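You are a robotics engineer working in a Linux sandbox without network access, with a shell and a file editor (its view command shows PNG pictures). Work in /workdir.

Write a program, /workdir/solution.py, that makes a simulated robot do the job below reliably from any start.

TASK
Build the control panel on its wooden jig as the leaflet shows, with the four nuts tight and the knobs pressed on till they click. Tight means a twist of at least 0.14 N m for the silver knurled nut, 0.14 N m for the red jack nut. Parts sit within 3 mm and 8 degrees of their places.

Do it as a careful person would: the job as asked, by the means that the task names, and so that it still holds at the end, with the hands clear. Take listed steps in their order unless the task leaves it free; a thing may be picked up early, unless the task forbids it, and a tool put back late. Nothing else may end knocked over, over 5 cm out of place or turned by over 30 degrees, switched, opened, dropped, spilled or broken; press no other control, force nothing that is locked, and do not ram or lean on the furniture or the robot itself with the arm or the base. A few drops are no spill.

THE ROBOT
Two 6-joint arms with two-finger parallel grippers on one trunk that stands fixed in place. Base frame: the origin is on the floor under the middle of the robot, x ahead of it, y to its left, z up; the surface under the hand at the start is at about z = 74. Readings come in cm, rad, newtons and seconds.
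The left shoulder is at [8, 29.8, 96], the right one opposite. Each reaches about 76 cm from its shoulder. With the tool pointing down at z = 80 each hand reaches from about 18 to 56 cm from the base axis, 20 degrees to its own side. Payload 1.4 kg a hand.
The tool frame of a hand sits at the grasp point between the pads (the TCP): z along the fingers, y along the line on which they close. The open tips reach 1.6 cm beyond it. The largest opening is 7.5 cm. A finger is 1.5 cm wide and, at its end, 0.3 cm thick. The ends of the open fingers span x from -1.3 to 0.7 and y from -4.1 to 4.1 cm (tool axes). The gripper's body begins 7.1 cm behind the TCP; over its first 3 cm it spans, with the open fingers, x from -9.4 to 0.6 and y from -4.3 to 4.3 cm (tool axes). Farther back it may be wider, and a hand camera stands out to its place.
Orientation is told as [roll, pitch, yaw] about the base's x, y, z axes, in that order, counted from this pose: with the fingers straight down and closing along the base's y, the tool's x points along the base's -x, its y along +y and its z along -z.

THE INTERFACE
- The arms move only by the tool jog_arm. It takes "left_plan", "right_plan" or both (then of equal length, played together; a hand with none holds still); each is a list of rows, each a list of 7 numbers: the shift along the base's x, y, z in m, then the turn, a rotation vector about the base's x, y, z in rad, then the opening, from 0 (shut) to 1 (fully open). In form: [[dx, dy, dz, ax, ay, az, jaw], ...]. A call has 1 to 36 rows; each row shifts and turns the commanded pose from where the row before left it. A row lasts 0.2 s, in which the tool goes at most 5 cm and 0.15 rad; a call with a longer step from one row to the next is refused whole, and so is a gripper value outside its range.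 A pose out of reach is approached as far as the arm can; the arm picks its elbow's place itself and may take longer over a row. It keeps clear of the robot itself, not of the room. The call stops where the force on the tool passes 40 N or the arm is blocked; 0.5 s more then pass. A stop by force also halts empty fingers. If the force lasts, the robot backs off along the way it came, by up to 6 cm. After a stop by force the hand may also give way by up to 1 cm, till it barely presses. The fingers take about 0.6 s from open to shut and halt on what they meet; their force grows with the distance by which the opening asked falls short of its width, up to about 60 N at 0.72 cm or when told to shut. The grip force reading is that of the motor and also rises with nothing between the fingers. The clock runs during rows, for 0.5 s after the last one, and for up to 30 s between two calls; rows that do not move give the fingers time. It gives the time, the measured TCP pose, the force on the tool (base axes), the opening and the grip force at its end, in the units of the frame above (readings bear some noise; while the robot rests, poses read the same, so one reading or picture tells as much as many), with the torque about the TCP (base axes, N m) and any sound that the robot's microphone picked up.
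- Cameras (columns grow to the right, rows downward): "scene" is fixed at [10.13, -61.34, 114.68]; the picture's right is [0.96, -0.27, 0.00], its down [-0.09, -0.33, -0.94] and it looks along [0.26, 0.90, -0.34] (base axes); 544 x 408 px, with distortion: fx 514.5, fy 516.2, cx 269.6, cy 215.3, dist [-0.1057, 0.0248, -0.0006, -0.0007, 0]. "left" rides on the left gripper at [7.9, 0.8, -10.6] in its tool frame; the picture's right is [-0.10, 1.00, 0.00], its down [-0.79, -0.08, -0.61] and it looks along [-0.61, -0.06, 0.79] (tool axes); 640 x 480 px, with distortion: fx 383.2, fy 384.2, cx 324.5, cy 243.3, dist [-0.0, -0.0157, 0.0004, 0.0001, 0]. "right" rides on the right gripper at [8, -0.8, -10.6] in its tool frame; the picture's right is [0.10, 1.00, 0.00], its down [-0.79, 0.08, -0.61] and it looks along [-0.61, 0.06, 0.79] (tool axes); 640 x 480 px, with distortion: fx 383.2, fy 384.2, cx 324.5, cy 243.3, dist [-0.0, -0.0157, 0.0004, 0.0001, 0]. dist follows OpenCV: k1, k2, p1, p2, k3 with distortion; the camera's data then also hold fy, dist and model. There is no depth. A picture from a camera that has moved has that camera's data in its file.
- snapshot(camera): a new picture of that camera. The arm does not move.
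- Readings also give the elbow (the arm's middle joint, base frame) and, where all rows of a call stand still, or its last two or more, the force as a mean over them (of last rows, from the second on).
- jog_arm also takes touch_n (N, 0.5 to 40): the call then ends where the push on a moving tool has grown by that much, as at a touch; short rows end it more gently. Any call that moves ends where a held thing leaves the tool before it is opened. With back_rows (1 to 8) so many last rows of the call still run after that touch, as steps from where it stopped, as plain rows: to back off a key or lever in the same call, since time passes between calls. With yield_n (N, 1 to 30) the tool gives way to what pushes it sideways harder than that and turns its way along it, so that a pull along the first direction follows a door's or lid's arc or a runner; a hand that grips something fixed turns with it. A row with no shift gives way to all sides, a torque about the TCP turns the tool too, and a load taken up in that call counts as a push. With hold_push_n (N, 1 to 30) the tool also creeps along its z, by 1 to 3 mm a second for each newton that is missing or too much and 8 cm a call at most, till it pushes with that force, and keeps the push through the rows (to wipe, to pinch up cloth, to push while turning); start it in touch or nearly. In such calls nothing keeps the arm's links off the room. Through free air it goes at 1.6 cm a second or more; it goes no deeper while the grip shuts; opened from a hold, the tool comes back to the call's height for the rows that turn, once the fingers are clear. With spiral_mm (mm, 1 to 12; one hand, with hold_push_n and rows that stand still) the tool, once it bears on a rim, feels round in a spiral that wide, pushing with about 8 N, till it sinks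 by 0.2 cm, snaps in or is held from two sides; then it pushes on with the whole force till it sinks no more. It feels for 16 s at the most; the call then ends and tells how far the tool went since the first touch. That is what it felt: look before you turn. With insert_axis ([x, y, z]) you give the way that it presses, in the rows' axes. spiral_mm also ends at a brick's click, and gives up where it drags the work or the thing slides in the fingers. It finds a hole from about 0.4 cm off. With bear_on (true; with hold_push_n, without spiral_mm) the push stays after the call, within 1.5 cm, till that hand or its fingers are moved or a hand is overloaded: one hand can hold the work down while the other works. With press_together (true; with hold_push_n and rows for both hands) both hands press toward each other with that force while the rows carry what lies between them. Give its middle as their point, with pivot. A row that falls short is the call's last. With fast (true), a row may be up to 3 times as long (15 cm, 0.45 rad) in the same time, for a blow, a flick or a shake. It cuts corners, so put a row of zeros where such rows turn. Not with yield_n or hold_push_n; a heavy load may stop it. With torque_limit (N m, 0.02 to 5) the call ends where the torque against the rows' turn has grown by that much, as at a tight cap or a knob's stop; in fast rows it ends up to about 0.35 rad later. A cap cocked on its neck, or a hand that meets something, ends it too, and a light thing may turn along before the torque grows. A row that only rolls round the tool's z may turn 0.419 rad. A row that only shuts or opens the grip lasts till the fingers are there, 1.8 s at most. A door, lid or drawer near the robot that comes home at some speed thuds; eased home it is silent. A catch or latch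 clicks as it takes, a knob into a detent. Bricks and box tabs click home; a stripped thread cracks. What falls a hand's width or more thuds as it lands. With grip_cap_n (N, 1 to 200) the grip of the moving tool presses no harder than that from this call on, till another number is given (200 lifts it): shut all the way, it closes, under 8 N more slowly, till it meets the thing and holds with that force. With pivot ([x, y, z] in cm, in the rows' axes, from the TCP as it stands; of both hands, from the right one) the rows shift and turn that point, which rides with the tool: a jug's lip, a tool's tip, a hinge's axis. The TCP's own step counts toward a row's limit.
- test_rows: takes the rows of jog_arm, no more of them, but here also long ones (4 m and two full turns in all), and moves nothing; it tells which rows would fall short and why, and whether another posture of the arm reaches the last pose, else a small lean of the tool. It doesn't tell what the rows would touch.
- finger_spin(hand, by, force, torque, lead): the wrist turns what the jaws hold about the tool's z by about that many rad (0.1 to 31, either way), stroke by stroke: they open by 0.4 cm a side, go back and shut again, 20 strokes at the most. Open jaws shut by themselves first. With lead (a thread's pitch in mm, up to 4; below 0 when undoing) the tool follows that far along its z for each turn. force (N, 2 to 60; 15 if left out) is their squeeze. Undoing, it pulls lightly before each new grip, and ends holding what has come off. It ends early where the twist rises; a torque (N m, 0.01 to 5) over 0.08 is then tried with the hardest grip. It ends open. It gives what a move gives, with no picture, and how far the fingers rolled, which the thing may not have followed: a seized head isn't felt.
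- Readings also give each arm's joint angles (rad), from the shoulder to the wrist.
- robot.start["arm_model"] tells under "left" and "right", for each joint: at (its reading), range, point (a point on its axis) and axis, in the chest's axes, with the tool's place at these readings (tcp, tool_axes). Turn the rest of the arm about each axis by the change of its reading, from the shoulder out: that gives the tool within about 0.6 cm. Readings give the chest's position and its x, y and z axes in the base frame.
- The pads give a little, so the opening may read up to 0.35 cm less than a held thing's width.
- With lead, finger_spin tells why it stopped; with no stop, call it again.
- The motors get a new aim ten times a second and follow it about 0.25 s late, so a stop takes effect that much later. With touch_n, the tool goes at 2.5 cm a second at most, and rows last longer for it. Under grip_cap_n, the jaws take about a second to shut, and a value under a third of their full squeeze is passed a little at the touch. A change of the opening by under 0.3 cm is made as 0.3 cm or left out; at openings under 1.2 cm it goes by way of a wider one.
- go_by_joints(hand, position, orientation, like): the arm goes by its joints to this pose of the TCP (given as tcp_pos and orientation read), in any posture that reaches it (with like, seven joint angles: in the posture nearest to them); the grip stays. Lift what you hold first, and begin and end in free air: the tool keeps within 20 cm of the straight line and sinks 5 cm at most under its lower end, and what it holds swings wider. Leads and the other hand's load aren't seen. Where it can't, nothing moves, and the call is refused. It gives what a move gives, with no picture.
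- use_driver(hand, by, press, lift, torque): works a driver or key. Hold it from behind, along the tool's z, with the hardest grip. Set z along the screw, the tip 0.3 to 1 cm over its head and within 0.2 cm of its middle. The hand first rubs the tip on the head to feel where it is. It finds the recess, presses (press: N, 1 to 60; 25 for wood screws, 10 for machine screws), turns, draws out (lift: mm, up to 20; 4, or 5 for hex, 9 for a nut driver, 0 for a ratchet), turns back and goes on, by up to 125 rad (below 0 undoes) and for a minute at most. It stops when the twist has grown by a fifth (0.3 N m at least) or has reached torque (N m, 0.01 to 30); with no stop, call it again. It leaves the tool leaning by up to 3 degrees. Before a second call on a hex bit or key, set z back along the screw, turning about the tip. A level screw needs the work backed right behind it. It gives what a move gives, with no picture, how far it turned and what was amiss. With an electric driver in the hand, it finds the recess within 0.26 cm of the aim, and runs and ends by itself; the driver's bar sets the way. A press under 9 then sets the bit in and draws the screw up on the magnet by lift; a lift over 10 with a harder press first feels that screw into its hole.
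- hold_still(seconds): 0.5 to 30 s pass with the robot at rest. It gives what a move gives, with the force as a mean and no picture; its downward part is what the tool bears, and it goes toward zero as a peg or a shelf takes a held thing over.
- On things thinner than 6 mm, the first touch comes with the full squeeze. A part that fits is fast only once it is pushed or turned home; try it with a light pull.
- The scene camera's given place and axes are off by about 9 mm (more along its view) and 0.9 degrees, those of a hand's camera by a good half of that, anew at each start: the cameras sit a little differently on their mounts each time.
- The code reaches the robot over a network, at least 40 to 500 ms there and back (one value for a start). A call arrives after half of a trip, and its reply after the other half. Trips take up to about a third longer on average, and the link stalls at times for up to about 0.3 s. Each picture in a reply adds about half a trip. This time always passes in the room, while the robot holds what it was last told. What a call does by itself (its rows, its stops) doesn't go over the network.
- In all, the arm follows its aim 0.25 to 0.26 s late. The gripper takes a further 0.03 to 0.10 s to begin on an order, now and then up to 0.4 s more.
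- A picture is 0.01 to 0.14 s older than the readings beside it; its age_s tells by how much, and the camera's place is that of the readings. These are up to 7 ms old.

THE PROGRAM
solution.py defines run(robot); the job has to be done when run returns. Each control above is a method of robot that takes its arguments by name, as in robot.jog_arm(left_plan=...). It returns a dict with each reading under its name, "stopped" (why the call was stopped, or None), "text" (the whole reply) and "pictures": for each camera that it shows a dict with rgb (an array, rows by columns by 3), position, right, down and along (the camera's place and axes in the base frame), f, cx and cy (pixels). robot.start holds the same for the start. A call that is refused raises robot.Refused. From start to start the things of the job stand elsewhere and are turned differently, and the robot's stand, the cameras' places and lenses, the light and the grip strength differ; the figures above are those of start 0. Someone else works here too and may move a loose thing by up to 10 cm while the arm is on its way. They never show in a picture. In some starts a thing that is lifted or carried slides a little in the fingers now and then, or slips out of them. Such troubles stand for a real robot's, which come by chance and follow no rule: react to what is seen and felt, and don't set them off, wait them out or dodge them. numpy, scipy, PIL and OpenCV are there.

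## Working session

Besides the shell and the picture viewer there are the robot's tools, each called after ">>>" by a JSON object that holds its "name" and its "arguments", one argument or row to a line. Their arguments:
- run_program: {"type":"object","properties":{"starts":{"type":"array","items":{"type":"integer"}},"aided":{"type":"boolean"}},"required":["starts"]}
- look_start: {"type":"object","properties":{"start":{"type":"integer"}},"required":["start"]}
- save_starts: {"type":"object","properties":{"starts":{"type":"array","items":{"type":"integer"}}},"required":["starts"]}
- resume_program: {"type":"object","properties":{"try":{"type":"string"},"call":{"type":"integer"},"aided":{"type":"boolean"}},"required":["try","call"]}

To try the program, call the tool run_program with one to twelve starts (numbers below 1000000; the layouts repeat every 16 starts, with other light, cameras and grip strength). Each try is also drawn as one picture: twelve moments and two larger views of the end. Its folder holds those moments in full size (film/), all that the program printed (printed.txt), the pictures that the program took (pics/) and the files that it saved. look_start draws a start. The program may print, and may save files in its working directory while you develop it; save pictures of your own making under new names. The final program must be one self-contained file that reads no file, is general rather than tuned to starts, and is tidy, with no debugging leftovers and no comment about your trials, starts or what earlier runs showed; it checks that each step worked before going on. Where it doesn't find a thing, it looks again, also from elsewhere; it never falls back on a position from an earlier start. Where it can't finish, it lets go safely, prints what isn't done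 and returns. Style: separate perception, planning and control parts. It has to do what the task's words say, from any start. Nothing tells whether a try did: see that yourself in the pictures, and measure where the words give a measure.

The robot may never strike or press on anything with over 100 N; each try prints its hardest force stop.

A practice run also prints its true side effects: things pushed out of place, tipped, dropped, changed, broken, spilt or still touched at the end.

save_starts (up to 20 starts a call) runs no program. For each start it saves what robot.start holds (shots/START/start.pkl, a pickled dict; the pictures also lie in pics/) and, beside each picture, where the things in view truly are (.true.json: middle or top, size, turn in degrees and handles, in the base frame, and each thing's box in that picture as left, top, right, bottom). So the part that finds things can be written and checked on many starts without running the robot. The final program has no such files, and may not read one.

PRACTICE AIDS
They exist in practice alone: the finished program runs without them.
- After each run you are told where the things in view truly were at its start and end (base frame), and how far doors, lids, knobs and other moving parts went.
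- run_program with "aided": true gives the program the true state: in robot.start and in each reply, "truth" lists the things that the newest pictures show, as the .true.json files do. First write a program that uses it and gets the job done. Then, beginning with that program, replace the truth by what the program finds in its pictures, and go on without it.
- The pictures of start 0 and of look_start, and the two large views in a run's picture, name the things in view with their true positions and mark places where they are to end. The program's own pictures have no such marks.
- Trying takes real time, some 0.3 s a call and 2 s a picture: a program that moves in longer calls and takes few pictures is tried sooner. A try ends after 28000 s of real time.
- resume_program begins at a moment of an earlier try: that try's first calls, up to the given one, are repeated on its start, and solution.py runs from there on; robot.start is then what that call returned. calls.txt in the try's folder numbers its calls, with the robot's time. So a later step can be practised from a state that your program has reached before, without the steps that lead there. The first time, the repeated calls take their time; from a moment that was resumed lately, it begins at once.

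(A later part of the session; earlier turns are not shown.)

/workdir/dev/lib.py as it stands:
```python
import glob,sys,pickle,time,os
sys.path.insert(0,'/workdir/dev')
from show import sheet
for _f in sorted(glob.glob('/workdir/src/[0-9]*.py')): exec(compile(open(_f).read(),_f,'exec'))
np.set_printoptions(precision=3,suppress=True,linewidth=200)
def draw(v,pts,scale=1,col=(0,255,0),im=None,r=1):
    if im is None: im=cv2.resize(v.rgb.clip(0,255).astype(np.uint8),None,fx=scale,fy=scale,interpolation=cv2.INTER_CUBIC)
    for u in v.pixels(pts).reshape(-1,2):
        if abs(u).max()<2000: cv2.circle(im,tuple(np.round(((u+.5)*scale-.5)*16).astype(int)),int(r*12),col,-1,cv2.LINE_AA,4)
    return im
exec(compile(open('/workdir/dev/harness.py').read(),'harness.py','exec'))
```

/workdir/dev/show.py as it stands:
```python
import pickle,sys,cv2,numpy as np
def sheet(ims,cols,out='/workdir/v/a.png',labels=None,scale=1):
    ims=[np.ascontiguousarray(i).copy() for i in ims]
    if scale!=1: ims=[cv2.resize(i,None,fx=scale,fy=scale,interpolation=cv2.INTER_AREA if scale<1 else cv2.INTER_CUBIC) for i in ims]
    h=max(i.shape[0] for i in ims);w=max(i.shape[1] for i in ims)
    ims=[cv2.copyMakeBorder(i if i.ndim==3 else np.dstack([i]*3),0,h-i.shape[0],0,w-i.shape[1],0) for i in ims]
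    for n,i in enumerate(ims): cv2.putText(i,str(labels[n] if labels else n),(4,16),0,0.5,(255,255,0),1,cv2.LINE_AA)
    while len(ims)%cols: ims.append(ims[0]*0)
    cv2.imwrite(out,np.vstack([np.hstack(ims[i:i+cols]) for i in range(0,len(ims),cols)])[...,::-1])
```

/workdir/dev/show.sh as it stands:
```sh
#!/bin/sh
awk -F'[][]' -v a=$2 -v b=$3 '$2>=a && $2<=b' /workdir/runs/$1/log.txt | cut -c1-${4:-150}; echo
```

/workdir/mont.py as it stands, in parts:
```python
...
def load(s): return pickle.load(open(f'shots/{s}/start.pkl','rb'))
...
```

```bash
cd /workdir; cat src/60_planning.py src/65_grips.py
```

```text
# ======================================================================================
# Planning: room, ways and viewpoints
# ======================================================================================

LEAFLET_FOOT, LEAFLET_LEAN = 18.5, 0.49
NEIGHBOURS = Kind("neighbouring work", (Solid(0, TABLE, 0.6, (9.5, 10), (0.5, -36.3)),
                                        Solid(0, TABLE, 8.0, (25, 10), (0, 44))))
SHELF = Kind("robot's shelf", (Solid(0, 79.5, 86.0, (16.5, 60)),))
TRAVEL_HEIGHT, TALLEST = 1.8, 10.5
YAWS = np.radians(np.arange(-180, 180, 10))


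def hand_spheres(opening):
    """The hand as spheres (x, y, z, radius) in the tool's frame, padded more the farther from the tips."""
    spheres = [(8.6, 0, -11.6, 3.2), (-4.4, 0, -16.6, 5.5)]
    spheres += [(x, y, z, 0.6) for x in np.linspace(-9.4, 0.6, 5) for y in (-4.3, 0, 4.3) for z in (-7.1, -10.1)]
    for z in (1.6, 1.15, 0.6, 0.0, -0.8, -1.8, -3.2, -5.0):
        back, thick = finger_section(z)
        spheres += [(x, side * (opening / 2 + y), z, 0.04 * (TIP - z)) for side in (1, -1) for y in (0, thick)
                    for x in np.linspace(back, FINGER_FRONT, 3 + int(-back))]
    return np.array(spheres)


# The robot keeps this outline of the open hand, at the pose that it reads, clear of its shelf.
GUARDED = np.array([(x, y * side, z) for side in (1, -1) for low, high in (((4.0, TIP), (6.2, -5.2)), ((6.2, -5.2), (4.3, -11)))
                    for y, z in np.linspace(low, high, 8) for x in (FINGER_FRONT, finger_section(z)[0])]
                   + [(-9.5, y, z) for y in (-5.7, 5.7) for z in (-4.5, -7, -10)])


def guard_room(linkage, q):
    tools = linkage.forward(q)[0]
    return SHELF.solids[0].distance(GUARDED @ np.swapaxes(tools[:, :3, :3], 1, 2) + tools[:, None, :3, 3]).min(1)


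def thing_spheres(kind, held):
    """A held thing's outline as spheres in the tool's frame."""
    points = FIXED_EDGES[kind].points[::3]
    return np.c_[carry(held, points), np.zeros(len(points))]


class Bench:
    """What is known to be on the table."""

    def __init__(self):
        self.jig, self.rest = Thing(JIG), Thing(REST)
        self.fixed = [self.jig, self.rest, Thing(NEIGHBOURS)]
        self.shelf = Thing(SHELF)
        self.loose, self.fitted = [], []
        self.whim, self.chance = 0.0, np.random.default_rng(0)

    def varied(self, costs):
        """Costs with some chance in them, so that a new attempt differs from the one before."""
        return costs + self.whim * self.chance.random(np.shape(costs))

    def things(self, but=()):
        return [thing for thing in self.fixed + self.loose + self.fitted if thing not in but]

    def room(self, tools, spheres, but=(), enough=1.2):
        """For each tool pose, the least gap between the spheres and anything else; below 0 if they meet."""
        points = spheres[:, :3] @ np.swapaxes(tools[:, :3, :3], 1, 2) + tools[:, None, :3, 3]
        radii, height = np.broadcast_to(spheres[:, 3], points.shape[:2]), points[..., 2] - TABLE
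        gaps = (LEAFLET_FOOT - points[..., 0]) * np.cos(LEAFLET_LEAN) + height * np.sin(LEAFLET_LEAN)
        gaps = np.minimum(gaps, self.shelf.distance(points)) - radii
        gaps[height - radii < -0.06] = -1
        low = height - radii < TALLEST + enough
        points, radii, low_gaps = points[low], radii[low], gaps[low]
        for thing in self.things(but):
            near = np.abs(points[:, 1] - thing.place[1]) < thing.kind.extent + radii + enough
            near[near] = np.abs(points[near, 0] - thing.place[0]) < thing.kind.extent + radii[near] + enough
            low_gaps[near] = np.minimum(low_gaps[near], thing.distance(points[near]) - radii[near])
        gaps[low] = low_gaps
        return np.minimum(gaps.min(1), enough)


def raised(tool, spheres, height):
    """The tool's pose, lifted if need be till the spheres are above the height."""
    return shift(z=max(0.0, height - (carry(tool, spheres[:, :3])[:, 2] - spheres[:, 3]).min())) @ tool


def eased(linkage, start, end, step=3.8):
    """Joint rows from start to end that begin and finish gently."""
    for count in range(1, 200):
        part = np.linspace(0, 1, count + 1)
        way = start + (end - start) * (part - 0.12 * np.sin(2 * np.pi * part))[:, None]
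        poses = linkage.forward(way)[0]
        steps = untwist(inverse(poses[:-1]) @ poses[1:])
        if norm(steps[:, :3]).max() < min(step, 0.8 * count) and norm(steps[:, 3:]).max() < 0.135:
            return way[1:]


def free_room(bench, arm, q, spheres, but=()):
    """The room at each of these joint readings; below 0 also where the arm can't or won't go there."""
    room = np.minimum(guard_room(arm.linkage, q) + 0.3, bench.room(arm.calibration.forward(q)[0], spheres, but))
    return np.where(((q > JOINT_LOW) & (q < JOINT_HIGH)).all(1), room, -1)


def plan_way(bench, arm, goal, spheres, but=()):
    """Joint rows up, across and down to the goal, as low as leaves room; None if there is no way."""
    calibration, ends = arm.calibration, np.array([arm.q, arm.joints_for(goal[None])[0]])
    need = np.minimum(0.6, free_room(bench, arm, ends, spheres, but) - 0.1)
    for detour in (0, 1, 2):
        for height in TRAVEL_HEIGHT + np.array([0, 1.2, 2.4, 3.4, 5, 8]):
            tops = [raised(tool, spheres, height) for tool in (arm.tool, goal)]
            if detour:
                outward = [shift(x=np.clip(-4 - top[0, 3], -3 * detour, 3 * detour)) @ top for top in tops]
                tops = [tops[0], outward[0], outward[1], tops[1]]
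            corners = np.clip(calibration.backward(np.array(tops)), JOINT_LOW + 0.01, JOINT_HIGH - 0.01)
            across = np.vstack([np.linspace(a, b, 2 + int(25 * np.abs(b - a).max())) for a, b in zip(corners, corners[1:])])
            gone = np.abs(across[:, None] - ends).max(-1)
            if (free_room(bench, arm, across, spheres, but) > np.minimum(0.6, (need + gone).min(1))).all():
                corners = [ends[0], *corners, ends[1]]
                return np.vstack([eased(arm.linkage, a, b) for k, (a, b) in enumerate(zip(corners, corners[1:]))
                                  if k == len(corners) - 2 or np.abs(b - a).max() > 0.003])
    return None


def viewpoints(bench, arm, target, distance):
    """Tool poses from which the camera has the target clear of the fingers, and what speaks against each."""
    yaws, tilts = (grid.ravel() for grid in np.meshgrid(YAWS, np.radians(np.arange(-10, 36, 5))))
    axes = hand_turn(yaws, tilts)
    tools = pose(axes, target - axes @ (arm.linkage.mount[:3, 3] + distance * np.array([-0.39, 0, 0.92])))
    q = arm.calibration.backward(tools)
    good = (arm.calibration.slack(q) > 0.05) & (tools[:, 2, 3] > TRAVEL_HEIGHT + 2)
    good[good] = free_room(bench, arm, q[good], hand_spheres(FULL_OPENING)) > 1.0
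    costs = 2 * tilts + 0.25 * np.abs(q[:, 5]) + np.abs(q[:, 4] - np.pi / 2)
    around = target + np.array([(0, 0, 0), (-1.2, 0, 0), (-3.5, 0, 0), (-6, 0, 0)])
    for k in np.flatnonzero(good):
        costs[k] += hidden(around, (tools[k] @ arm.linkage.mount)[:3, 3], [bench.shelf]) @ [3, 1.5, 0.4, 0.4]
    return tools[good], costs[good]


# ======================================================================================
# Planning: grips, transfers and strokes
# ======================================================================================

TILTS = np.radians(np.arange(-35, 46, 5))
TIP_HEIGHTS = {VOLUME: 0.7, TONE: 0.7, JACK: 0.7, SILVER_NUT: 0.1, RED_NUT: 0.1, KNOB: 0.55}
NUTS = (SILVER_NUT, RED_NUT)
LIFT = 4.5
FIRST_STROKE = 8  # steps of YAWS


@dataclass
class Grips:
    """Tool poses in a thing's frame; those in one column differ only by the thing's symmetry."""
    poses: np.ndarray
    costs: np.ndarray
    width: float
    opening: float
    least_room: float = 0.1


@dataclass
class Transfer:
    """How a thing gets from where it is to its goal in one grip."""
    cost: float
    arm: object
    grip: np.ndarray  # the tool's pose in the thing's frame
    width: float
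    opening: float
    way_out: np.ndarray
    goal: np.ndarray
    final: bool


def round_grips(yaws, tilts, height, back=0.0):
    """Tool poses about an upright thing's axis, the lowest corner of the tips at this height."""
    yaws, tilts = np.broadcast_arrays(yaws, tilts)
    axes, x = hand_turn(yaws, tilts), np.minimum(0.5 * tilts - 0.05 + back, FINGER_FRONT)
    corner = np.maximum((FINGER_FRONT - x) * np.sin(tilts), (FINGER_BACK[0][0] - x) * np.sin(tilts))
    return pose(axes, (height + corner)[..., None] * UP - x[..., None] * axes[..., 0] - TIP * axes[..., 2])


def tilt_costs(tilts):
    return 2.5 * tilts ** 2 + 0.6 * np.maximum(-tilts, 0)


def edge_grips(frame, least_depth):
    """Pinches across the plate, reaching as far below its top as the table lets them."""
    grips, costs = [], []
    for y, wanted, yaw in product((0.3, -1.1, 1.1, -2.2, 2.2), (0.6, 0.4), (np.pi / 2, -np.pi / 2)):
        tips = carry(frame, [(x, y + side, 0) for x in (-2.6, 2.6) for side in (-0.5, 0.5)])
        depth = np.clip(tips[:, 2].min() - TABLE, least_depth, wanted)
        for tilt in np.radians([0, 10, 20, -10] if depth > 0.5 else [0]):
            grips.append(shift(y=y, z=-depth) @ round_grips(yaw, tilt, 0))
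            costs.append(0.12 * abs(y - 0.3) + 2 * abs(tilt) + 0.6 - depth)
    return Grips(np.array([grips]), np.array(costs), PLATE.width, PLATE.width + 1.0)


def hole_grips():
    """Pinches of the plate with a corner of each fingertip in one of two neighbouring holes."""
    grips, costs = [], []
    for y, yaw, tilt in product((0, 4.4, -4.4), (0, np.pi), np.radians([16, 20, 27, 35, 45, 55, -18, -23, -28, -35])):
        corner = FINGER_FRONT if tilt > 0 else FINGER_BACK[0][0]
        spot = upright((0, y, -PLATE_THICKNESS), yaw) @ shift(x=-0.15 * np.sign(tilt) * np.cos(2 * tilt))
        grips.append(spot @ pose(hand_turn(0, tilt)) @ shift(-corner, 0, -TIP))
        costs.append(0.3 * abs(y) + 3 * max(0.45 - abs(tilt), 0) + 0.1 * (tilt < 0))
    return Grips(np.array([grips]), np.array(costs), 3.6, 4.4 - FINGER_THICKNESS[0][0])


def part_grips(kind, back=0.0, higher=0.0):
    """Grips round an upright part; `back` moves it toward the fingers' front edge."""
    poses, costs = round_grips(YAWS[:, None], TILTS, TIP_HEIGHTS[kind] + higher, back), tilt_costs(TILTS)
    if kind.has_tab:
        tab_hidden = 0.35 * np.minimum(1 - np.cos(YAWS[:, None]), 1)
        poses, costs = poses.reshape(1, -1, 4, 4), (costs + tab_hidden).ravel()
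    return Grips(poses, costs, kind.width, kind.width + 1.2)


def relay_grips(kind):
    """Grips that are good enough to move a part to a better place, the surest first."""
    yield part_grips(kind)
    for back, higher in ((0, 0.1), (0.3, 0.2), (0.7, 0.3)):
        yield replace(part_grips(kind, back, higher), opening=kind.width + 0.7, least_room=0.0)


def visit_costs(bench, arm, tools, opening, but, way_out, least_room=0.1):
    """What speaks against coming down to these tool poses; infinite where arm or hand don't fit."""
    stops = pose(place=np.array([0, 0.2, 0.5, 1])[:, None] * np.asarray(way_out)[..., None, :]) @ tools[..., None, :, :]
    q = arm.calibration.backward(stops)
    slack = arm.calibration.slack(q).min(-1)
    room, good = np.full(slack.shape, -1.0), slack > 0.03
    if good.any():
        room[good] = free_room(bench, arm, q[good].reshape(-1, 6), hand_spheres(opening), but).reshape(-1, 4).min(1)
    costs = (0.04 / np.clip(slack, 0.03, 0.4) + 0.25 / np.clip(room, 0.1, 1.0)
             + 0.3 * np.abs(q[..., 0, 4] - np.pi / 2) + 0.05 * np.abs(q[..., 0, 5]))
    return np.where(room > least_room, costs, np.inf)


def worst_on_stroke(costs, steps):
    """For each yaw (the first axis), the worst cost met on a clockwise stroke from there."""
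    return np.max([np.roll(costs, k, 0) for k in range(steps + 1)], 0)


def plan_transfer(bench, arms, thing, start, grips, goal, touched=()):
    """The best way to take a thing from start to goal, or None.

    A final goal comes with the things that the tips may touch there.
    """
    costs, picks, plans = bench.varied(grips.costs), start @ grips.poses, []
    slanted = picks[..., :3, 2] * LIFT / np.minimum(picks[..., 2:3, 2], -0.5)
    beneath = touched if start[2, 3] > -1 else ()
    for arm in arms:
        puts = visit_costs(bench, arm, goal @ grips.poses, grips.opening, [thing, *touched], 3 * UP)
        if thing.kind in NUTS and touched:
            puts = worst_on_stroke(puts, FIRST_STROKE)
        for way_out, extra in ((np.broadcast_to(LIFT * UP, slanted.shape), 0), (slanted, 0.3)):
            takes = visit_costs(bench, arm, picks, grips.opening, [thing, *beneath], way_out, grips.least_room)
            total = takes.min(0) + puts.min(0) + costs + extra
            k = total.argmin()
            take, put = takes[:, k].argmin(), puts[:, k].argmin()
            plans.append(Transfer(total[k], arm, grips.poses[take, k], grips.width, grips.opening, way_out[take, k],
                                  goal @ grips.poses[put, k] @ inverse(grips.poses[take, k]), bool(touched)))
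            if total[k] < 2:
                break
    best = min(plans, key=lambda plan: plan.cost)
    return best if np.isfinite(best.cost) else None


def plan_strokes(bench, arms, kind, seat, touched):
    """The arm, its grip at the start of a stroke and the stroke's length, for turning a nut down."""
    grips, choices = round_grips(YAWS[:, None], TILTS, 0.22), []
    for arm in arms:
        costs = visit_costs(bench, arm, seat @ grips, kind.width + 1.0, touched, 2.5 * UP) + bench.varied(tilt_costs(TILTS))
        for steps in range(5, 20):
            total = worst_on_stroke(costs, steps) + 18 / steps
            start = np.unravel_index(total.argmin(), total.shape)
            choices.append((total[start], arm, grips[start], steps * (YAWS[1] - YAWS[0])))
    best = min(choices, key=lambda choice: choice[0])
    return best[1:] if np.isfinite(best[0]) else None


def best_apart(places, costs, most, apart=4.0):
    """The indices of the cheapest places that aren't close to each other."""
    chosen, costs = [], costs.copy()
    while len(chosen) < most and np.isfinite(costs.min()):
        chosen.append(costs.argmin())
        costs[norm(places - places[chosen[-1]]) < apart] = np.inf
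    return chosen


def free_spots(bench, but):
    """Places on the table with room around them and within easy reach, the best first."""
    spots = np.array([(x, y, TABLE) for x in range(-16, 14) for y in range(-20, 21)], float)
    room = np.min([thing.distance(spots + 0.3 * UP) for thing in bench.things(but)], 0)
    ahead, beside, _ = carry(inverse(bench.shelf.frame), spots).T
    costs = 0.6 * np.maximum(4.5 - room, 0) + 0.1 * np.maximum(np.abs(ahead - 37) - 3, 0) + 0.02 * np.abs(beside)
    return spots[best_apart(spots, np.where((room > 2.8) & (ahead > 25), costs, np.inf), 6)]


def blind_spots(bench, views, covers):
    """Places on the table that the views show poorly, the worst first."""
    spots = np.array([(x, y, TABLE + 0.8) for x in range(-18, 19) for y in range(-24, 25)], float)
    shown = sum(clearness(view, spots, covers) for view in views)
    wanted = (shown < 0.6) & (bench.jig.distance(spots) > 0.8) & (carry(inverse(bench.shelf.frame), spots)[:, 0] > 16)
    return spots[best_apart(spots, np.where(wanted, shown + 0.01 * norm(spots), np.inf), 7, 8.0)]


def plate_spots(bench, but):
    """Poses for the plate to lie in: those on its rest, and those where the mat has most room."""
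    outline = thing_spheres(PLATE, shift(z=0.3))
    on_rest = [lying(PLATE, REST_TOP + (x, 0, 0), yaw) for yaw in (0, np.pi) for x in (0, 0.9, 1.5)]
    on_rest = [frame for frame in on_rest if bench.room(frame[None], outline, [*but, bench.rest])[0] > 0.3]
    x, y, yaw = np.array(list(product(range(-15, 14), range(-16, 17, 2), np.radians(np.arange(-90, 91, 30))))).T
    frames = lying(PLATE, np.c_[x, y, np.full(len(x), TABLE)], yaw)
    fingers = np.array([(side * 2.6, 0, 0.9, 1.0) for side in (1, -1)])
    room = bench.room(frames, np.vstack([outline[::3], fingers]), but, 2.5)
    ahead = carry(inverse(bench.shelf.frame), frames[:, :3, 3])[:, 0]
    costs = 0.1 * np.maximum(np.abs(ahead - 40) - 5, 0) + 0.3 * np.abs(yaw) + 0.03 * np.abs(y) - room
    return on_rest, frames[best_apart(frames[:, :3, 3], np.where(room > 0.5, costs, np.inf), 10)]


def plan_plate(bench, arms, plate, goal, touched):
    """The plate's next move. It is best taken by its edges where it lies raised, and gets there by its holes."""
    def by_edges(start, least_depth):
        return plan_transfer(bench, arms, plate, start, edge_grips(start, least_depth), goal, touched)

    def by_holes(spots, least_depth):
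        plans = [(plan_transfer(bench, arms, plate, plate.frame, hole_grips(), spot), by_edges(spot, least_depth))
                 for spot in spots if norm(spot[:3, 3] - plate.place) > 0.5]
        plans = [(relay.cost + onward.cost, relay) for relay, onward in plans if relay and onward]
        return min(plans, key=lambda plan: plan[0])[1] if plans else None

    on_rest, on_mat = plate_spots(bench, [plate])
    return (by_edges(plate.frame, 0.4) or by_holes(on_rest, 0.4)
            or by_edges(plate.frame, PLATE_THICKNESS) or by_holes(on_mat, PLATE_THICKNESS))


def plan_relay(bench, arms, part):
    """A transfer to a place from which the part is easy to take, or None."""
    kind, spots = part.kind, free_spots(bench, [part])[:3]
    goals = [lying(kind, spot, yaw) for yaw in ((0, 1, -1, 2, -2, 3) if kind.has_tab else (0,)) for spot in spots
             if norm(spot - part.place) > 2]
    for grips in relay_grips(kind):
        if any(np.isfinite(visit_costs(bench, arm, part.frame @ grips.poses, grips.opening, [part], 0.1 * UP,
                                       grips.least_room)).any() for arm in arms):
            for goal in goals:
                plan = plan_transfer(bench, arms, part, part.frame, grips, goal)
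                if plan:
                    return plan
    return None


def plan_fetch(bench, arms, things, goal, touched, fussy):
    """Which of these like things to take next, and how. If fussy, a poor grip is bettered by a relay."""
    if things[0].kind is PLATE:
        return things[0], plan_plate(bench, arms, things[0], goal, touched)
    options = []
    for part in things:
        plan = plan_transfer(bench, arms, part, part.frame, part_grips(part.kind), goal, touched)
        options.append((plan.cost if plan else np.inf, part, plan))
        if options[-1][0] < 1.5:
            break
    for cost, part, plan in sorted(options, key=lambda option: option[0]):
        if cost > (2.0 + bench.whim if fussy else 99):
            plan = plan_relay(bench, arms, part) or plan
        if plan:
            return part, plan
    return things[0], None


def plan_put_down(bench, arm, kind, held):
    """Where the thing in the hand can be put down in the grip that it has, or None."""
    if kind is PLATE:
        on_rest, on_mat = plate_spots(bench, ())
        choices = [frame[None] for frame in [*on_rest, *on_mat]]
    else:
        choices = [lying(kind, spot, YAWS) for spot in free_spots(bench, ())]
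    for frames in choices:
        tools = np.array([raised(tool, hand_spheres(kind.width), TABLE) for tool in frames @ inverse(held)])
        costs = visit_costs(bench, arm, tools, kind.width + 1.2, (), 3 * UP) + 0.1 * np.abs(np.arctan2(frames[:, 1, 0], frames[:, 0, 0]))
        if np.isfinite(costs.min()):
            return tools[costs.argmin()] @ held
    return None
```

```bash
cd /workdir; cat dev/trace_.py; dev/show.sh 024_start123 195 260 200
```

```text
# development only: wraps the program with a log (log.txt), pictures of fits and checkpoints
from lib import *
import lib,functools,traceback
LOG=[None];R=[None];B=[None]
def log(*a):
    if LOG[0] is None: LOG[0]=open('log.txt','a',buffering=1)
    print(f'[{R[0].n}]',*a,file=LOG[0])
def f2(x,n=2): return '('+' '.join(f'{v:.{n}f}' for v in np.ravel(x))+')'
def six(T): d=untwist(T);return f2(d[:3])+f2(np.degrees(d[3:]),0)
class Spy2(Spy):
    def __getattr__(s,name):
        if name.startswith('__'): raise AttributeError(name)
        f=getattr(s.r,name)
        def call(**k):
            x=f(**k);s.n+=1
            if x.get('truth') is not None: s.truth=x['truth']
            if x.get('stopped'): log('STOP',x['stopped'][:110])
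            extra=[l for l in x.get('text','').split('\n') if l and not re.match(r'(left|right|time|chest|truth|stopped)',l)]
            if extra and name!='snapshot': log('TEXT',' | '.join(extra)[:200])
            return x
        return call
def true_near(kind,place):
    if not R[0].truth: return ''
    T=[t for t in truth_things(R[0].truth,jig_of(layout())) if t.kind is kind]
    if not T: return ''
    t=min(T,key=lambda t:norm(t.place-place));return t
def err(kind,frame):
    t=true_near(kind,frame[:3,3])
    return '' if not t else 'err'+f2(frame[:3,3]-t.place,1)+(f'{deg(wrap(heading(frame)-heading(t.frame))):.0f}' if kind.has_tab or kind is PLATE else '')
def shot(tag,kind,view,fit):
    p=carry(fit.frame,part_edges(kind,fit.frame,view.eye[:3,3]).points);n=f'{R[0].n:04}{tag}'
    c=np.clip(view.pixels(fit.frame[None,:3,3]+[0,0,.7])[0],(110,90),(530,390)).astype(int)
    t=true_near(kind,fit.frame[:3,3]);pickle.dump(dict(view=pack(view),kind=kind,frame=fit.frame,true=t and t.frame,held=B[0].held,covers=B[0].covers()),open(n+'.pkl','wb'))
    if kind is PLATE: sv(n,view,p,scale=1)
    else: sv(n,view,p,crop=(c[0]-105,c[1]-80,c[0]+105,c[1]+80),scale=3)
def after(cls,name,fn):
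    old=getattr(cls,name)
    def new(*a,**k):
        r=old(*a,**k);fn(r,*a,**k);return r
    setattr(cls,name,new)
def before(cls,name,fn):
    old=getattr(cls,name)
    def new(*a,**k):
        fn(*a,**k);return old(*a,**k)
    setattr(cls,name,new)
def st(a): return f'F{f2(a.force,0)} M{a.reading("wrist_torque")[2]:.2f} o{a.opening:.2f}'
def pl(p,th):
    T=th.frame@p.grip;return f"{p.arm.side} cost {p.cost:.1f} yaw {deg(np.arctan2(-T[0,1],T[1,1])):.0f} tilt {np.degrees(np.arcsin(-T[2,0])):.0f} out{f2(p.way_out,1)}"
def install():
    after(lib,'measure_again',lambda f,th,v,c:(log(' again',f'{f.share():.2f}',f2(f.values[:3]),'jig',int(v.on_jig),err(th.kind,f.frame)),shot('a',th.kind,v,f)))
    after(lib,'measure_held',lambda f,k,h,v,c:(log(' held',f'{f.share():.2f}/{f.share(TAB_EDGE):.2f}',six(inverse(v.tool@h)@f.frame),'jig',int(v.on_jig),f2(B[0].out.drift),err(k,f.frame)),shot('h',k,v,f)))
    after(lib,'measure_seated',lambda f,k,s,v,c,h=0:(log(' seated',f'{f.share():.2f}',six(inverse(s)@f.frame),'jig',int(v.on_jig),err(k,f.frame)),shot('s',k,v,f)))
    before(Handler,'take_hold',lambda s,th,p:log('pick' if p.final else 'relay',th.kind.name,f2(th.place,1),pl(p,th)))
    after(Arm,'come_down',lambda r,a,T,w:log(' down',f2((a.tool-T)[:3,3]),st(a)))
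    after(Arm,'set_jaw',lambda r,a,o,**k:o==0 and (k.get('grip_cap_n')!=45 or not 1.5<a.opening<2.15) and log(' shut',st(a)))
    after(Handler,'move_load',lambda r,s,T,*a:log('  load',f'z{T[2,3]:.2f}',six(inverse(upright(T[:3,3]))@s.out.tool@s.held@upright((0,0,0),-heading(T))),st(s.out)))
    before(Builder,'feel_round',lambda s,T,r,k:log('  round',r,k))
    after(Builder,'stroke',lambda r,s,g,T,l,*a,**k:l>0 and log('  stroke',f'{r[0]:.2f}/{l:.2f}',st(s.out)))
    after(lib,'plan_strokes',lambda r,*a:log('strokes',r and (r[0].side,deg(np.arcsin(-r[1][2,0])),round(r[2],1))))
    after(Handler,'survey',lambda r,s:log('survey',*[t.kind.name[:3]+f2(t.place[:2],0) for t in s.bench.loose]))
    before(Mishap,'__init__',lambda s,*a:log('MISHAP',*a))
    def check(s,step):
        log('STEP',len(s.bench.fitted),f'cpu {time.process_time():.0f}');pickle.dump(s,open(f'ck_{R[0].n}.pkl','wb'))
    before(Builder,'persist',check)
def start(robot,ck=None):
    R[0]=Spy2(robot);install()
    if ck:
        b=pickle.load(open(ck,'rb'));R[0].n=int(re.search(r'ck_(\d+)',ck).group(1))
        for a in b.arms: a.robot=R[0];a.clicked=False
        b.bench.whim=0
    else: b=Builder(R[0])
    B[0]=b;return b
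def main(robot,ck=None,upto=13):
    b=start(robot,ck);undone=list(b.steps())[len(b.bench.fitted)+1 if ck else 0:upto]
    try:
        while undone and b.persist(undone[0][1]): undone.pop(0)
        b.persist(b.withdraw if undone else b.park);print('FAILED '+undone[0][0] if undone else 'done',R[0].n)
    except Exception as e: print('CRASH',undone[0][0] if undone else '',repr(e));log(traceback.format_exc())
[212] survey pla(-8 -0) sil(9 -13) kno(11 -23) kno(1 -19) sil(8 -2) kno(-9 -15) jac(-1 19)
[212] pick jack socket (-1.3 18.8 -2.5) right cost 0.9 yaw 11 tilt 5 out(0.0 0.0 4.5)
[214]  again 0.00 (0.00 0.00 0.00) jig 0 err(-0.0 -0.0 0.0)0
[217]  again 0.85 (-0.01 0.01 -0.00) jig 1 err(-0.0 -0.0 0.0)0
[234]  down (-19.53 -71.02 15.28) F(0 0 -1) M-0.03 o3.16
[235]  shut F(0 -0 0) M-0.02 o0.00
[236]  shut F(-0 -0 -0) M-0.02 o0.00
[237] MISHAP the fingers missed the jack socket
[240]  seated 0.00 (0.00 0.00 0.00)(0 0 0) jig 0 err(2.2 -25.5 1.9)9
[243]  seated 0.00 (0.00 0.00 0.00)(0 0 0) jig 0 err(2.2 -25.5 1.9)9
[245]  seated 0.00 (0.00 0.00 0.00)(0 0 0) jig 0 err(2.2 -25.5 1.9)9
[251] MISHAP the hand has no free way
[255]  seated 0.00 (0.00 0.00 0.00)(0 0 0) jig 0 err(2.2 -25.5 1.9)9
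[258]  seated 0.00 (0.00 0.00 0.00)(0 0 0) jig 0 err(2.2 -25.5 1.9)9
[260]  seated 0.00 (0.00 0.00 0.00)(0 0 0) jig 0 err(2.2 -25.5 1.9)9
```

```bash
cd /workdir; ls runs/024_start123 | head -60; sed -n 205,240p runs/024_start123/calls.txt | cut -c1-260; ls runs/024_start123/pics | sed -n 1,400p | tr '\n' ' ' | cut -c1-3000
```

```text
0095a.pkl
0095a.png
0097a.pkl
0097a.png
0104h.pkl
0104h.png
0107h.pkl
0107h.png
0113s.pkl
0113s.png
0115a.pkl
0115a.png
0122h.pkl
0122h.png
0125h.pkl
0125h.png
0133s.pkl
0133s.png
0135a.pkl
0135a.png
0137a.pkl
0137a.png
0144h.pkl
0144h.png
0148h.pkl
0148h.png
0156s.pkl
0156s.png
0159a.pkl
0159a.png
0162a.pkl
0162a.png
0166s.pkl
0166s.png
0168s.pkl
0168s.png
0170s.pkl
0170s.png
0214a.pkl
0214a.png
0217a.pkl
0217a.png
0240s.pkl
0240s.png
0243s.pkl
0243s.png
0245s.pkl
0245s.png
0255s.pkl
0255s.png
0258s.pkl
0258s.png
0260s.pkl
0260s.png
0275s.pkl
0275s.png
0278s.pkl
0278s.png
0280s.pkl
0280s.png
205 411.9 s jog_arm
206 413.4 s jog_arm
207 413.5 s snapshot
208 418.6 s jog_arm
209 422.4 s jog_arm
210 422.4 s snapshot
211 426.6 s jog_arm
212 426.7 s snapshot
213 448.0 s jog_arm
214 448.0 s snapshot
215 454.4 s jog_arm
216 459.2 s jog_arm
217 459.2 s snapshot
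218 465.2 s jog_arm
219 466.0 s jog_arm
220 467.8 s jog_arm
221 468.7 s jog_arm
222 476.5 s jog_arm
223 477.7 s jog_arm
224 485.6 s jog_arm
225 487.5 s jog_arm
226 492.1 s jog_arm
227 496.8 s jog_arm
228 497.8 s jog_arm
229 505.6 s jog_arm
230 513.4 s jog_arm
231 514.1 s jog_arm
232 521.9 s jog_arm
233 529.7 s jog_arm
234 536.2 s jog_arm
235 538.2 s jog_arm
236 539.0 s jog_arm
237 539.9 s jog_arm
238 542.0 s jog_arm
239 547.2 s jog_arm
240 547.3 s snapshot
000_left.json 000_left.png 000_right.json 000_right.png 000_scene.json 000_scene.png 005_left.json 005_left.png 007_left.json 007_left.png 010_left.json 010_left.png 011_left.json 011_left.png 014_left.json 014_left.png 016_left.json 016_left.png 019_left.json 019_left.png 023_left.json 023_left.png 026_left.json 026_left.png 028_left.json 028_left.png 031_left.json 031_left.png 033_left.json 033_left.png 037_right.json 037_right.png 039_right.json 039_right.png 042_right.json 042_right.png 043_right.json 043_right.png 045_right.json 045_right.png 048_right.json 048_right.png 050_right.json 050_right.png 054_right.json 054_right.png 057_right.json 057_right.png 059_right.json 059_right.png 062_right.json 062_right.png 064_right.json 064_right.png 067_right.json 067_right.png 069_right.json 069_right.png 071_right.json 071_right.png 074_right.json 074_right.png 076_right.json 076_right.png 078_right.json 078_right.png 080_right.json 080_right.png 083_right.json 083_right.png 085_right.json 085_right.png 088_right.json 088_right.png 093_left.json 093_left.png 096_left.json 096_left.png 099_left.json 099_left.png 101_left.json 101_left.png 106_right.json 106_right.png 108_right.json 108_right.png 112_right.json 112_right.png 114_right.json 114_right.png 118_left.json 118_left.png 120_left.json 120_left.png 128_left.json 128_left.png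 131_left.json 131_left.png 138_left.json 138_left.png 140_left.json 140_left.png 148_left.json 148_left.png 151_left.json 151_left.png 160_left.json 160_left.png 162_left.json 162_left.png 164_left.json 164_left.png 172_left.json 172_left.png 177_left.json 177_left.png 185_left.json 185_left.png 189_right.json 189_right.png 193_left.json 193_left.png 197_right.json 197_right.png 199_right.json 199_right.png 201_right.json 201_right.png 204_right.json 204_right.png 206_right.json 206_right.png 208_right.json 208_right.png 210_right.json 210_right.png 212_right.json 212_right.png 214_right.json 214_right.png 216_right.json 216_right.png 218_right.json 218_right.png 220_right.json 220_right.png 223_right.json 223_right.png 227_left.json 227_left.png 229_left.json 229_left.png 231_left.json 231_left.png 234_left.json 234_left.png 236_left.json 236_left.png 238_left.json 238_left.png 241_left.json 241_left.png 245_right.json 245_right.png 247_right.json 247_right.png 250_right.json 250_right.png 253_left.json 253_left.png 279_right.json 279_right.png 282_right.json 282_right.png 285_right.json 285_right.png 287_right.json 287_right.png 289_right.json 289_right.png 291_right.json 291_right.png 295_right.json 295_right.png 299_right.json 299_right.png 301_right.json 301_right.png 303_right.json 303_right.png 305_right.json 305_right.png 307_right.json 307_right.png 310_right.json 310_right.png 313_right.json 313_right.png 317_right.json 317_right.png 320_right.json 320_right.png 322_right.json 322_right.png 324_right.json 324_right.png 326_right.json 326_right.png 329_right.json 329_right.png 332_right.json 332_right.png 335_ri
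```

```bash
cd /workdir; dev/show.sh 024_start123 150 215 200; cat sh.py; python - <<'E'
import json,glob
for f in sorted(glob.glob('runs/024_start123/pics/*.json')):
    n=int(f.split('/')[-1][:3]) if f.split('/')[-1][3]=='_' else 9999
    if 236<=n<=290 and 'true' not in f:
        d=json.load(open(f));print(f.split('/')[-1],d.get('position'),d.get('along'),d.get('age_s'))
E
```

```text
[153]   load z-0.70 (0.01 0.01 0.12)(-0 -0 -0) F(-0 1 1) M-0.01 o2.27
[156]  seated 0.82 (0.03 0.02 0.07)(0 -1 0) jig 1 err(0.0 0.0 0.1)0
[156] STEP 3 cpu 37
[156] pick jack socket (4.8 17.6 -2.5) right cost 1.0 yaw 12 tilt 10 out(0.0 0.0 4.5)
[159]  again 0.00 (0.00 0.00 0.00) jig 0 err(6.1 -1.3 0.0)1
[162]  again 0.01 (-0.02 -0.02 -0.00) jig 1 err(6.1 -1.3 0.0)1
[162] MISHAP the jack socket is no longer where it was
[166]  seated 0.30 (-0.09 0.03 0.11)(-0 -2 -0) jig 1 err(2.1 -25.5 2.1)9
[168]  seated 0.31 (-0.09 -0.08 -0.03)(2 -2 -0) jig 1 err(2.1 -25.6 1.9)9
[170]  seated 0.29 (-0.08 -0.08 -0.07)(2 -1 0) jig 1 err(2.1 -25.6 1.9)9
[212] survey pla(-8 -0) sil(9 -13) kno(11 -23) kno(1 -19) sil(8 -2) kno(-9 -15) jac(-1 19)
[212] pick jack socket (-1.3 18.8 -2.5) right cost 0.9 yaw 11 tilt 5 out(0.0 0.0 4.5)
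[214]  again 0.00 (0.00 0.00 0.00) jig 0 err(-0.0 -0.0 0.0)0

import sys,glob,cv2
sys.path.insert(0,'/workdir/dev')
from show import sheet
d=sorted(glob.glob('/workdir/runs/*'))[-1] if sys.argv[1]=='-' else glob.glob('/workdir/runs/'+sys.argv[1])[0]
fs=[f for p in sys.argv[4:] for f in sorted(glob.glob(f'{d}/{p}.*g'))]
sheet([cv2.imread(f)[...,::-1] for f in fs],int(sys.argv[2]),labels=[f.split('/')[-1][:-4] for f in fs],scale=float(sys.argv[3]))
236_left.json [31.1, -18.86, 91.14] [-0.8421, 0.0661, -0.5354] 0.028
238_left.json [32.8, 3.48, 86.1] [-0.924, -0.2524, -0.2872] 0.025
241_left.json [15.63, 7.5, 95.54] [0.4089, -0.2385, -0.8808] 0.043
245_right.json [26.65, -46.26, 93.32] [0.546, 0.1925, -0.8154] 0.045
247_right.json [29.84, -41.48, 91.95] [0.4342, -0.254, -0.8642] 0.04
250_right.json [25.93, -38.97, 98.29] [0.1621, -0.9009, -0.4027] 0.033
253_left.json [28.03, 10.89, 92.78] [0.3625, -0.3005, -0.8822] 0.03
279_right.json [16.76, -49.8, 87.84] [-0.0568, -0.9742, 0.2186] 0.037
282_right.json [14.49, -49.24, 91.57] [-0.2099, -0.9399, 0.2693] 0.048
285_right.json [16.91, -49.7, 87.12] [-0.2392, -0.9354, 0.2605] 0.019
287_right.json [13.77, -49.35, 100.13] [-0.2326, -0.9369, 0.261] 0.039
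289_right.json [16.82, -49.78, 87.36] [-0.1787, -0.9427, 0.2819] 0.02
```

```bash
cd /workdir; python - <<'E'
import json,glob,re
snaps=[l.split() for l in open('runs/024_start123/calls.txt') if 'snapshot' in l]
fs=[f for f in glob.glob('runs/024_start123/pics/*.json') if 'true' not in f and not f.split('/')[-1].startswith('000')]
fs.sort(key=lambda f:int(f.split('/')[-1].split('_')[0]))
print(len(snaps),len(fs))
for s,f in zip(snaps,fs):
    if 150<=int(s[0])<=262:
        d=json.load(open(f));print(s[:2],f.split('/')[-1],d.get('position'),d.get('along'),d.get('right'))
E
head -5 runs/024_start123/calls.txt
```

```text
121 121
['156', '312.5'] 185_left.json [40.38, -10.1, 92.85] [-0.4983, -0.2263, -0.8369] [0.3922, -0.9198, 0.0151]
['159', '327.2'] 189_right.json [32.57, 3.4, 91.44] [0.6952, 0.1644, -0.6997] [-0.2782, 0.9592, -0.051]
['162', '339.1'] 193_left.json [34.84, 10.09, 92.81] [0.3033, -0.3582, -0.883] [0.7315, 0.6813, -0.0251]
['166', '349.1'] 197_right.json [32.82, -15.13, 93.15] [0.2971, -0.3237, -0.8983] [0.7029, 0.711, -0.0238]
['168', '353.0'] 199_right.json [30.72, -17.69, 94.78] [0.4202, 0.1068, -0.9012] [-0.2485, 0.9687, -0.001]
['170', '354.5'] 201_right.json [30.12, -18.23, 96.72] [0.3873, 0.1805, -0.9041] [-0.4232, 0.906, -0.0005]
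['172', '357.9'] 204_right.json [14.65, -31.31, 97.43] [0.3792, 0.1843, -0.9067] [-0.4218, 0.9066, 0.0078]
['174', '360.2'] 206_right.json [28.6, -29.93, 99.02] [0.4205, -0.0502, -0.9059] [0.0836, 0.9963, -0.0164]
['176', '362.5'] 208_right.json [41.15, -31.09, 98.52] [0.4272, 0.0366, -0.9034] [-0.0827, 0.9966, 0.0012]
['178', '363.4'] 210_right.json [41.14, -31.08, 98.51] [0.4263, 0.0359, -0.9039] [-0.0823, 0.9967, 0.0008]
['180', '364.5'] 212_right.json [41.28, -32.93, 98.47] [0.436, -0.054, -0.8983] [0.1079, 0.9941, -0.0075]
['182', '365.3'] 214_right.json [41.34, -33.06, 98.4] [0.4401, -0.0523, -0.8964] [0.1138, 0.9935, -0.0022]
['184', '366.2'] 216_right.json [41.53, -32.94, 98.43] [0.4417, -0.0564, -0.8954] [0.1189, 0.9929, -0.0038]
['186', '367.1'] 218_right.json [41.61, -32.73, 98.4] [0.4435, -0.0613, -0.8942] [0.1251, 0.9921, -0.0059]
['188', '368.0'] 220_right.json [41.89, -31.81, 98.33] [0.4477, -0.0897, -0.8897] [0.1931, 0.9812, -0.0018]
['191', '371.6'] 223_right.json [38.94, -34.77, 100.13] [0.3844, 0.0843, -0.9194] [-0.0622, 0.9959, 0.0653]
['194', '377.9'] 227_left.json [42.08, 13.93, 97.4] [0.2094, -0.5136, -0.8321] [0.9191, 0.3938, -0.0118]
['196', '380.0'] 229_left.json [29.42, 11.06, 97.97] [0.2992, -0.3578, -0.8846] [0.7341, 0.6785, -0.0261]
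['198', '393.6'] 231_left.json [23.34, -1.52, 95.73] [0.0016, -0.4841, -0.875] [0.9983, 0.0521, -0.027]
['200', '399.4'] 234_left.json [31.28, -10.59, 90.67] [-0.848, 0.0675, -0.5256] [-0.1122, -0.9923, 0.0535]
['202', '401.3'] 236_left.json [31.1, -18.86, 91.14] [-0.8421, 0.0661, -0.5354] [-0.1195, -0.9907, 0.0656]
['204', '404.0'] 238_left.json [32.8, 3.48, 86.1] [-0.924, -0.2524, -0.2872] [0.2413, -0.9676, 0.0741]
['207', '413.5'] 241_left.json [15.63, 7.5, 95.54] [0.4089, -0.2385, -0.8808] [0.4509, 0.892, -0.0322]
['210', '422.4'] 245_right.json [26.65, -46.26, 93.32] [0.546, 0.1925, -0.8154] [-0.4461, 0.8905, -0.0886]
['212', '426.7'] 247_right.json [29.84, -41.48, 91.95] [0.4342, -0.254, -0.8642] [-0.3141, 0.8565, -0.4095]
['214', '448.0'] 250_right.json [25.93, -38.97, 98.29] [0.1621, -0.9009, -0.4027] [-0.2982, 0.3443, -0.8903]
['217', '459.2'] 253_left.json [28.03, 10.89, 92.78] [0.3625, -0.3005, -0.8822] [0.6029, 0.7975, -0.0239]
['240', '547.3'] 279_right.json [16.76, -49.8, 87.84] [-0.0568, -0.9742, 0.2186] [0.2728, -0.2257, -0.9352]
['243', '557.7'] 282_right.json [14.49, -49.24, 91.57] [-0.2099, -0.9399, 0.2693] [0.5524, -0.3412, -0.7605]
['245', '564.9'] 285_right.json [16.91, -49.7, 87.12] [-0.2392, -0.9354, 0.2605] [0.6181, -0.3536, -0.7021]
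['247', '570.5'] 287_right.json [13.77, -49.35, 100.13] [-0.2326, -0.9369, 0.261] [0.6186, -0.3496, -0.7036]
['249', '577.2'] 289_right.json [16.82, -49.78, 87.36] [-0.1787, -0.9427, 0.2819] [0.4815, -0.3337, -0.8104]
['251', '581.5'] 291_right.json [16.77, -49.75, 88.45] [-0.1092, -0.9596, 0.2591] [0.3095, -0.2806, -0.9085]
['255', '591.5'] 295_right.json [14.35, -49.29, 94.67] [-0.2916, -0.941, 0.1714] [0.8146, -0.3382, -0.4711]
['258', '600.5'] 299_right.json [16.1, -49.52, 91.98] [-0.1907, -0.9547, 0.2284] [0.5627, -0.2969, -0.7715]
['260', '607.9'] 301_right.json [16.28, -49.53, 92.1] [-0.1237, -0.9626, 0.2409] [0.3622, -0.2699, -0.8922]
['262', '614.5'] 303_right.json [15.96, -49.42, 91.95] [-0.2624, -0.945, 0.1954] [0.7456, -0.327, -0.5806]
1 4.4 s jog_arm
2 6.5 s jog_arm
3 9.1 s jog_arm
4 9.2 s snapshot
5 10.8 s jog_arm
```

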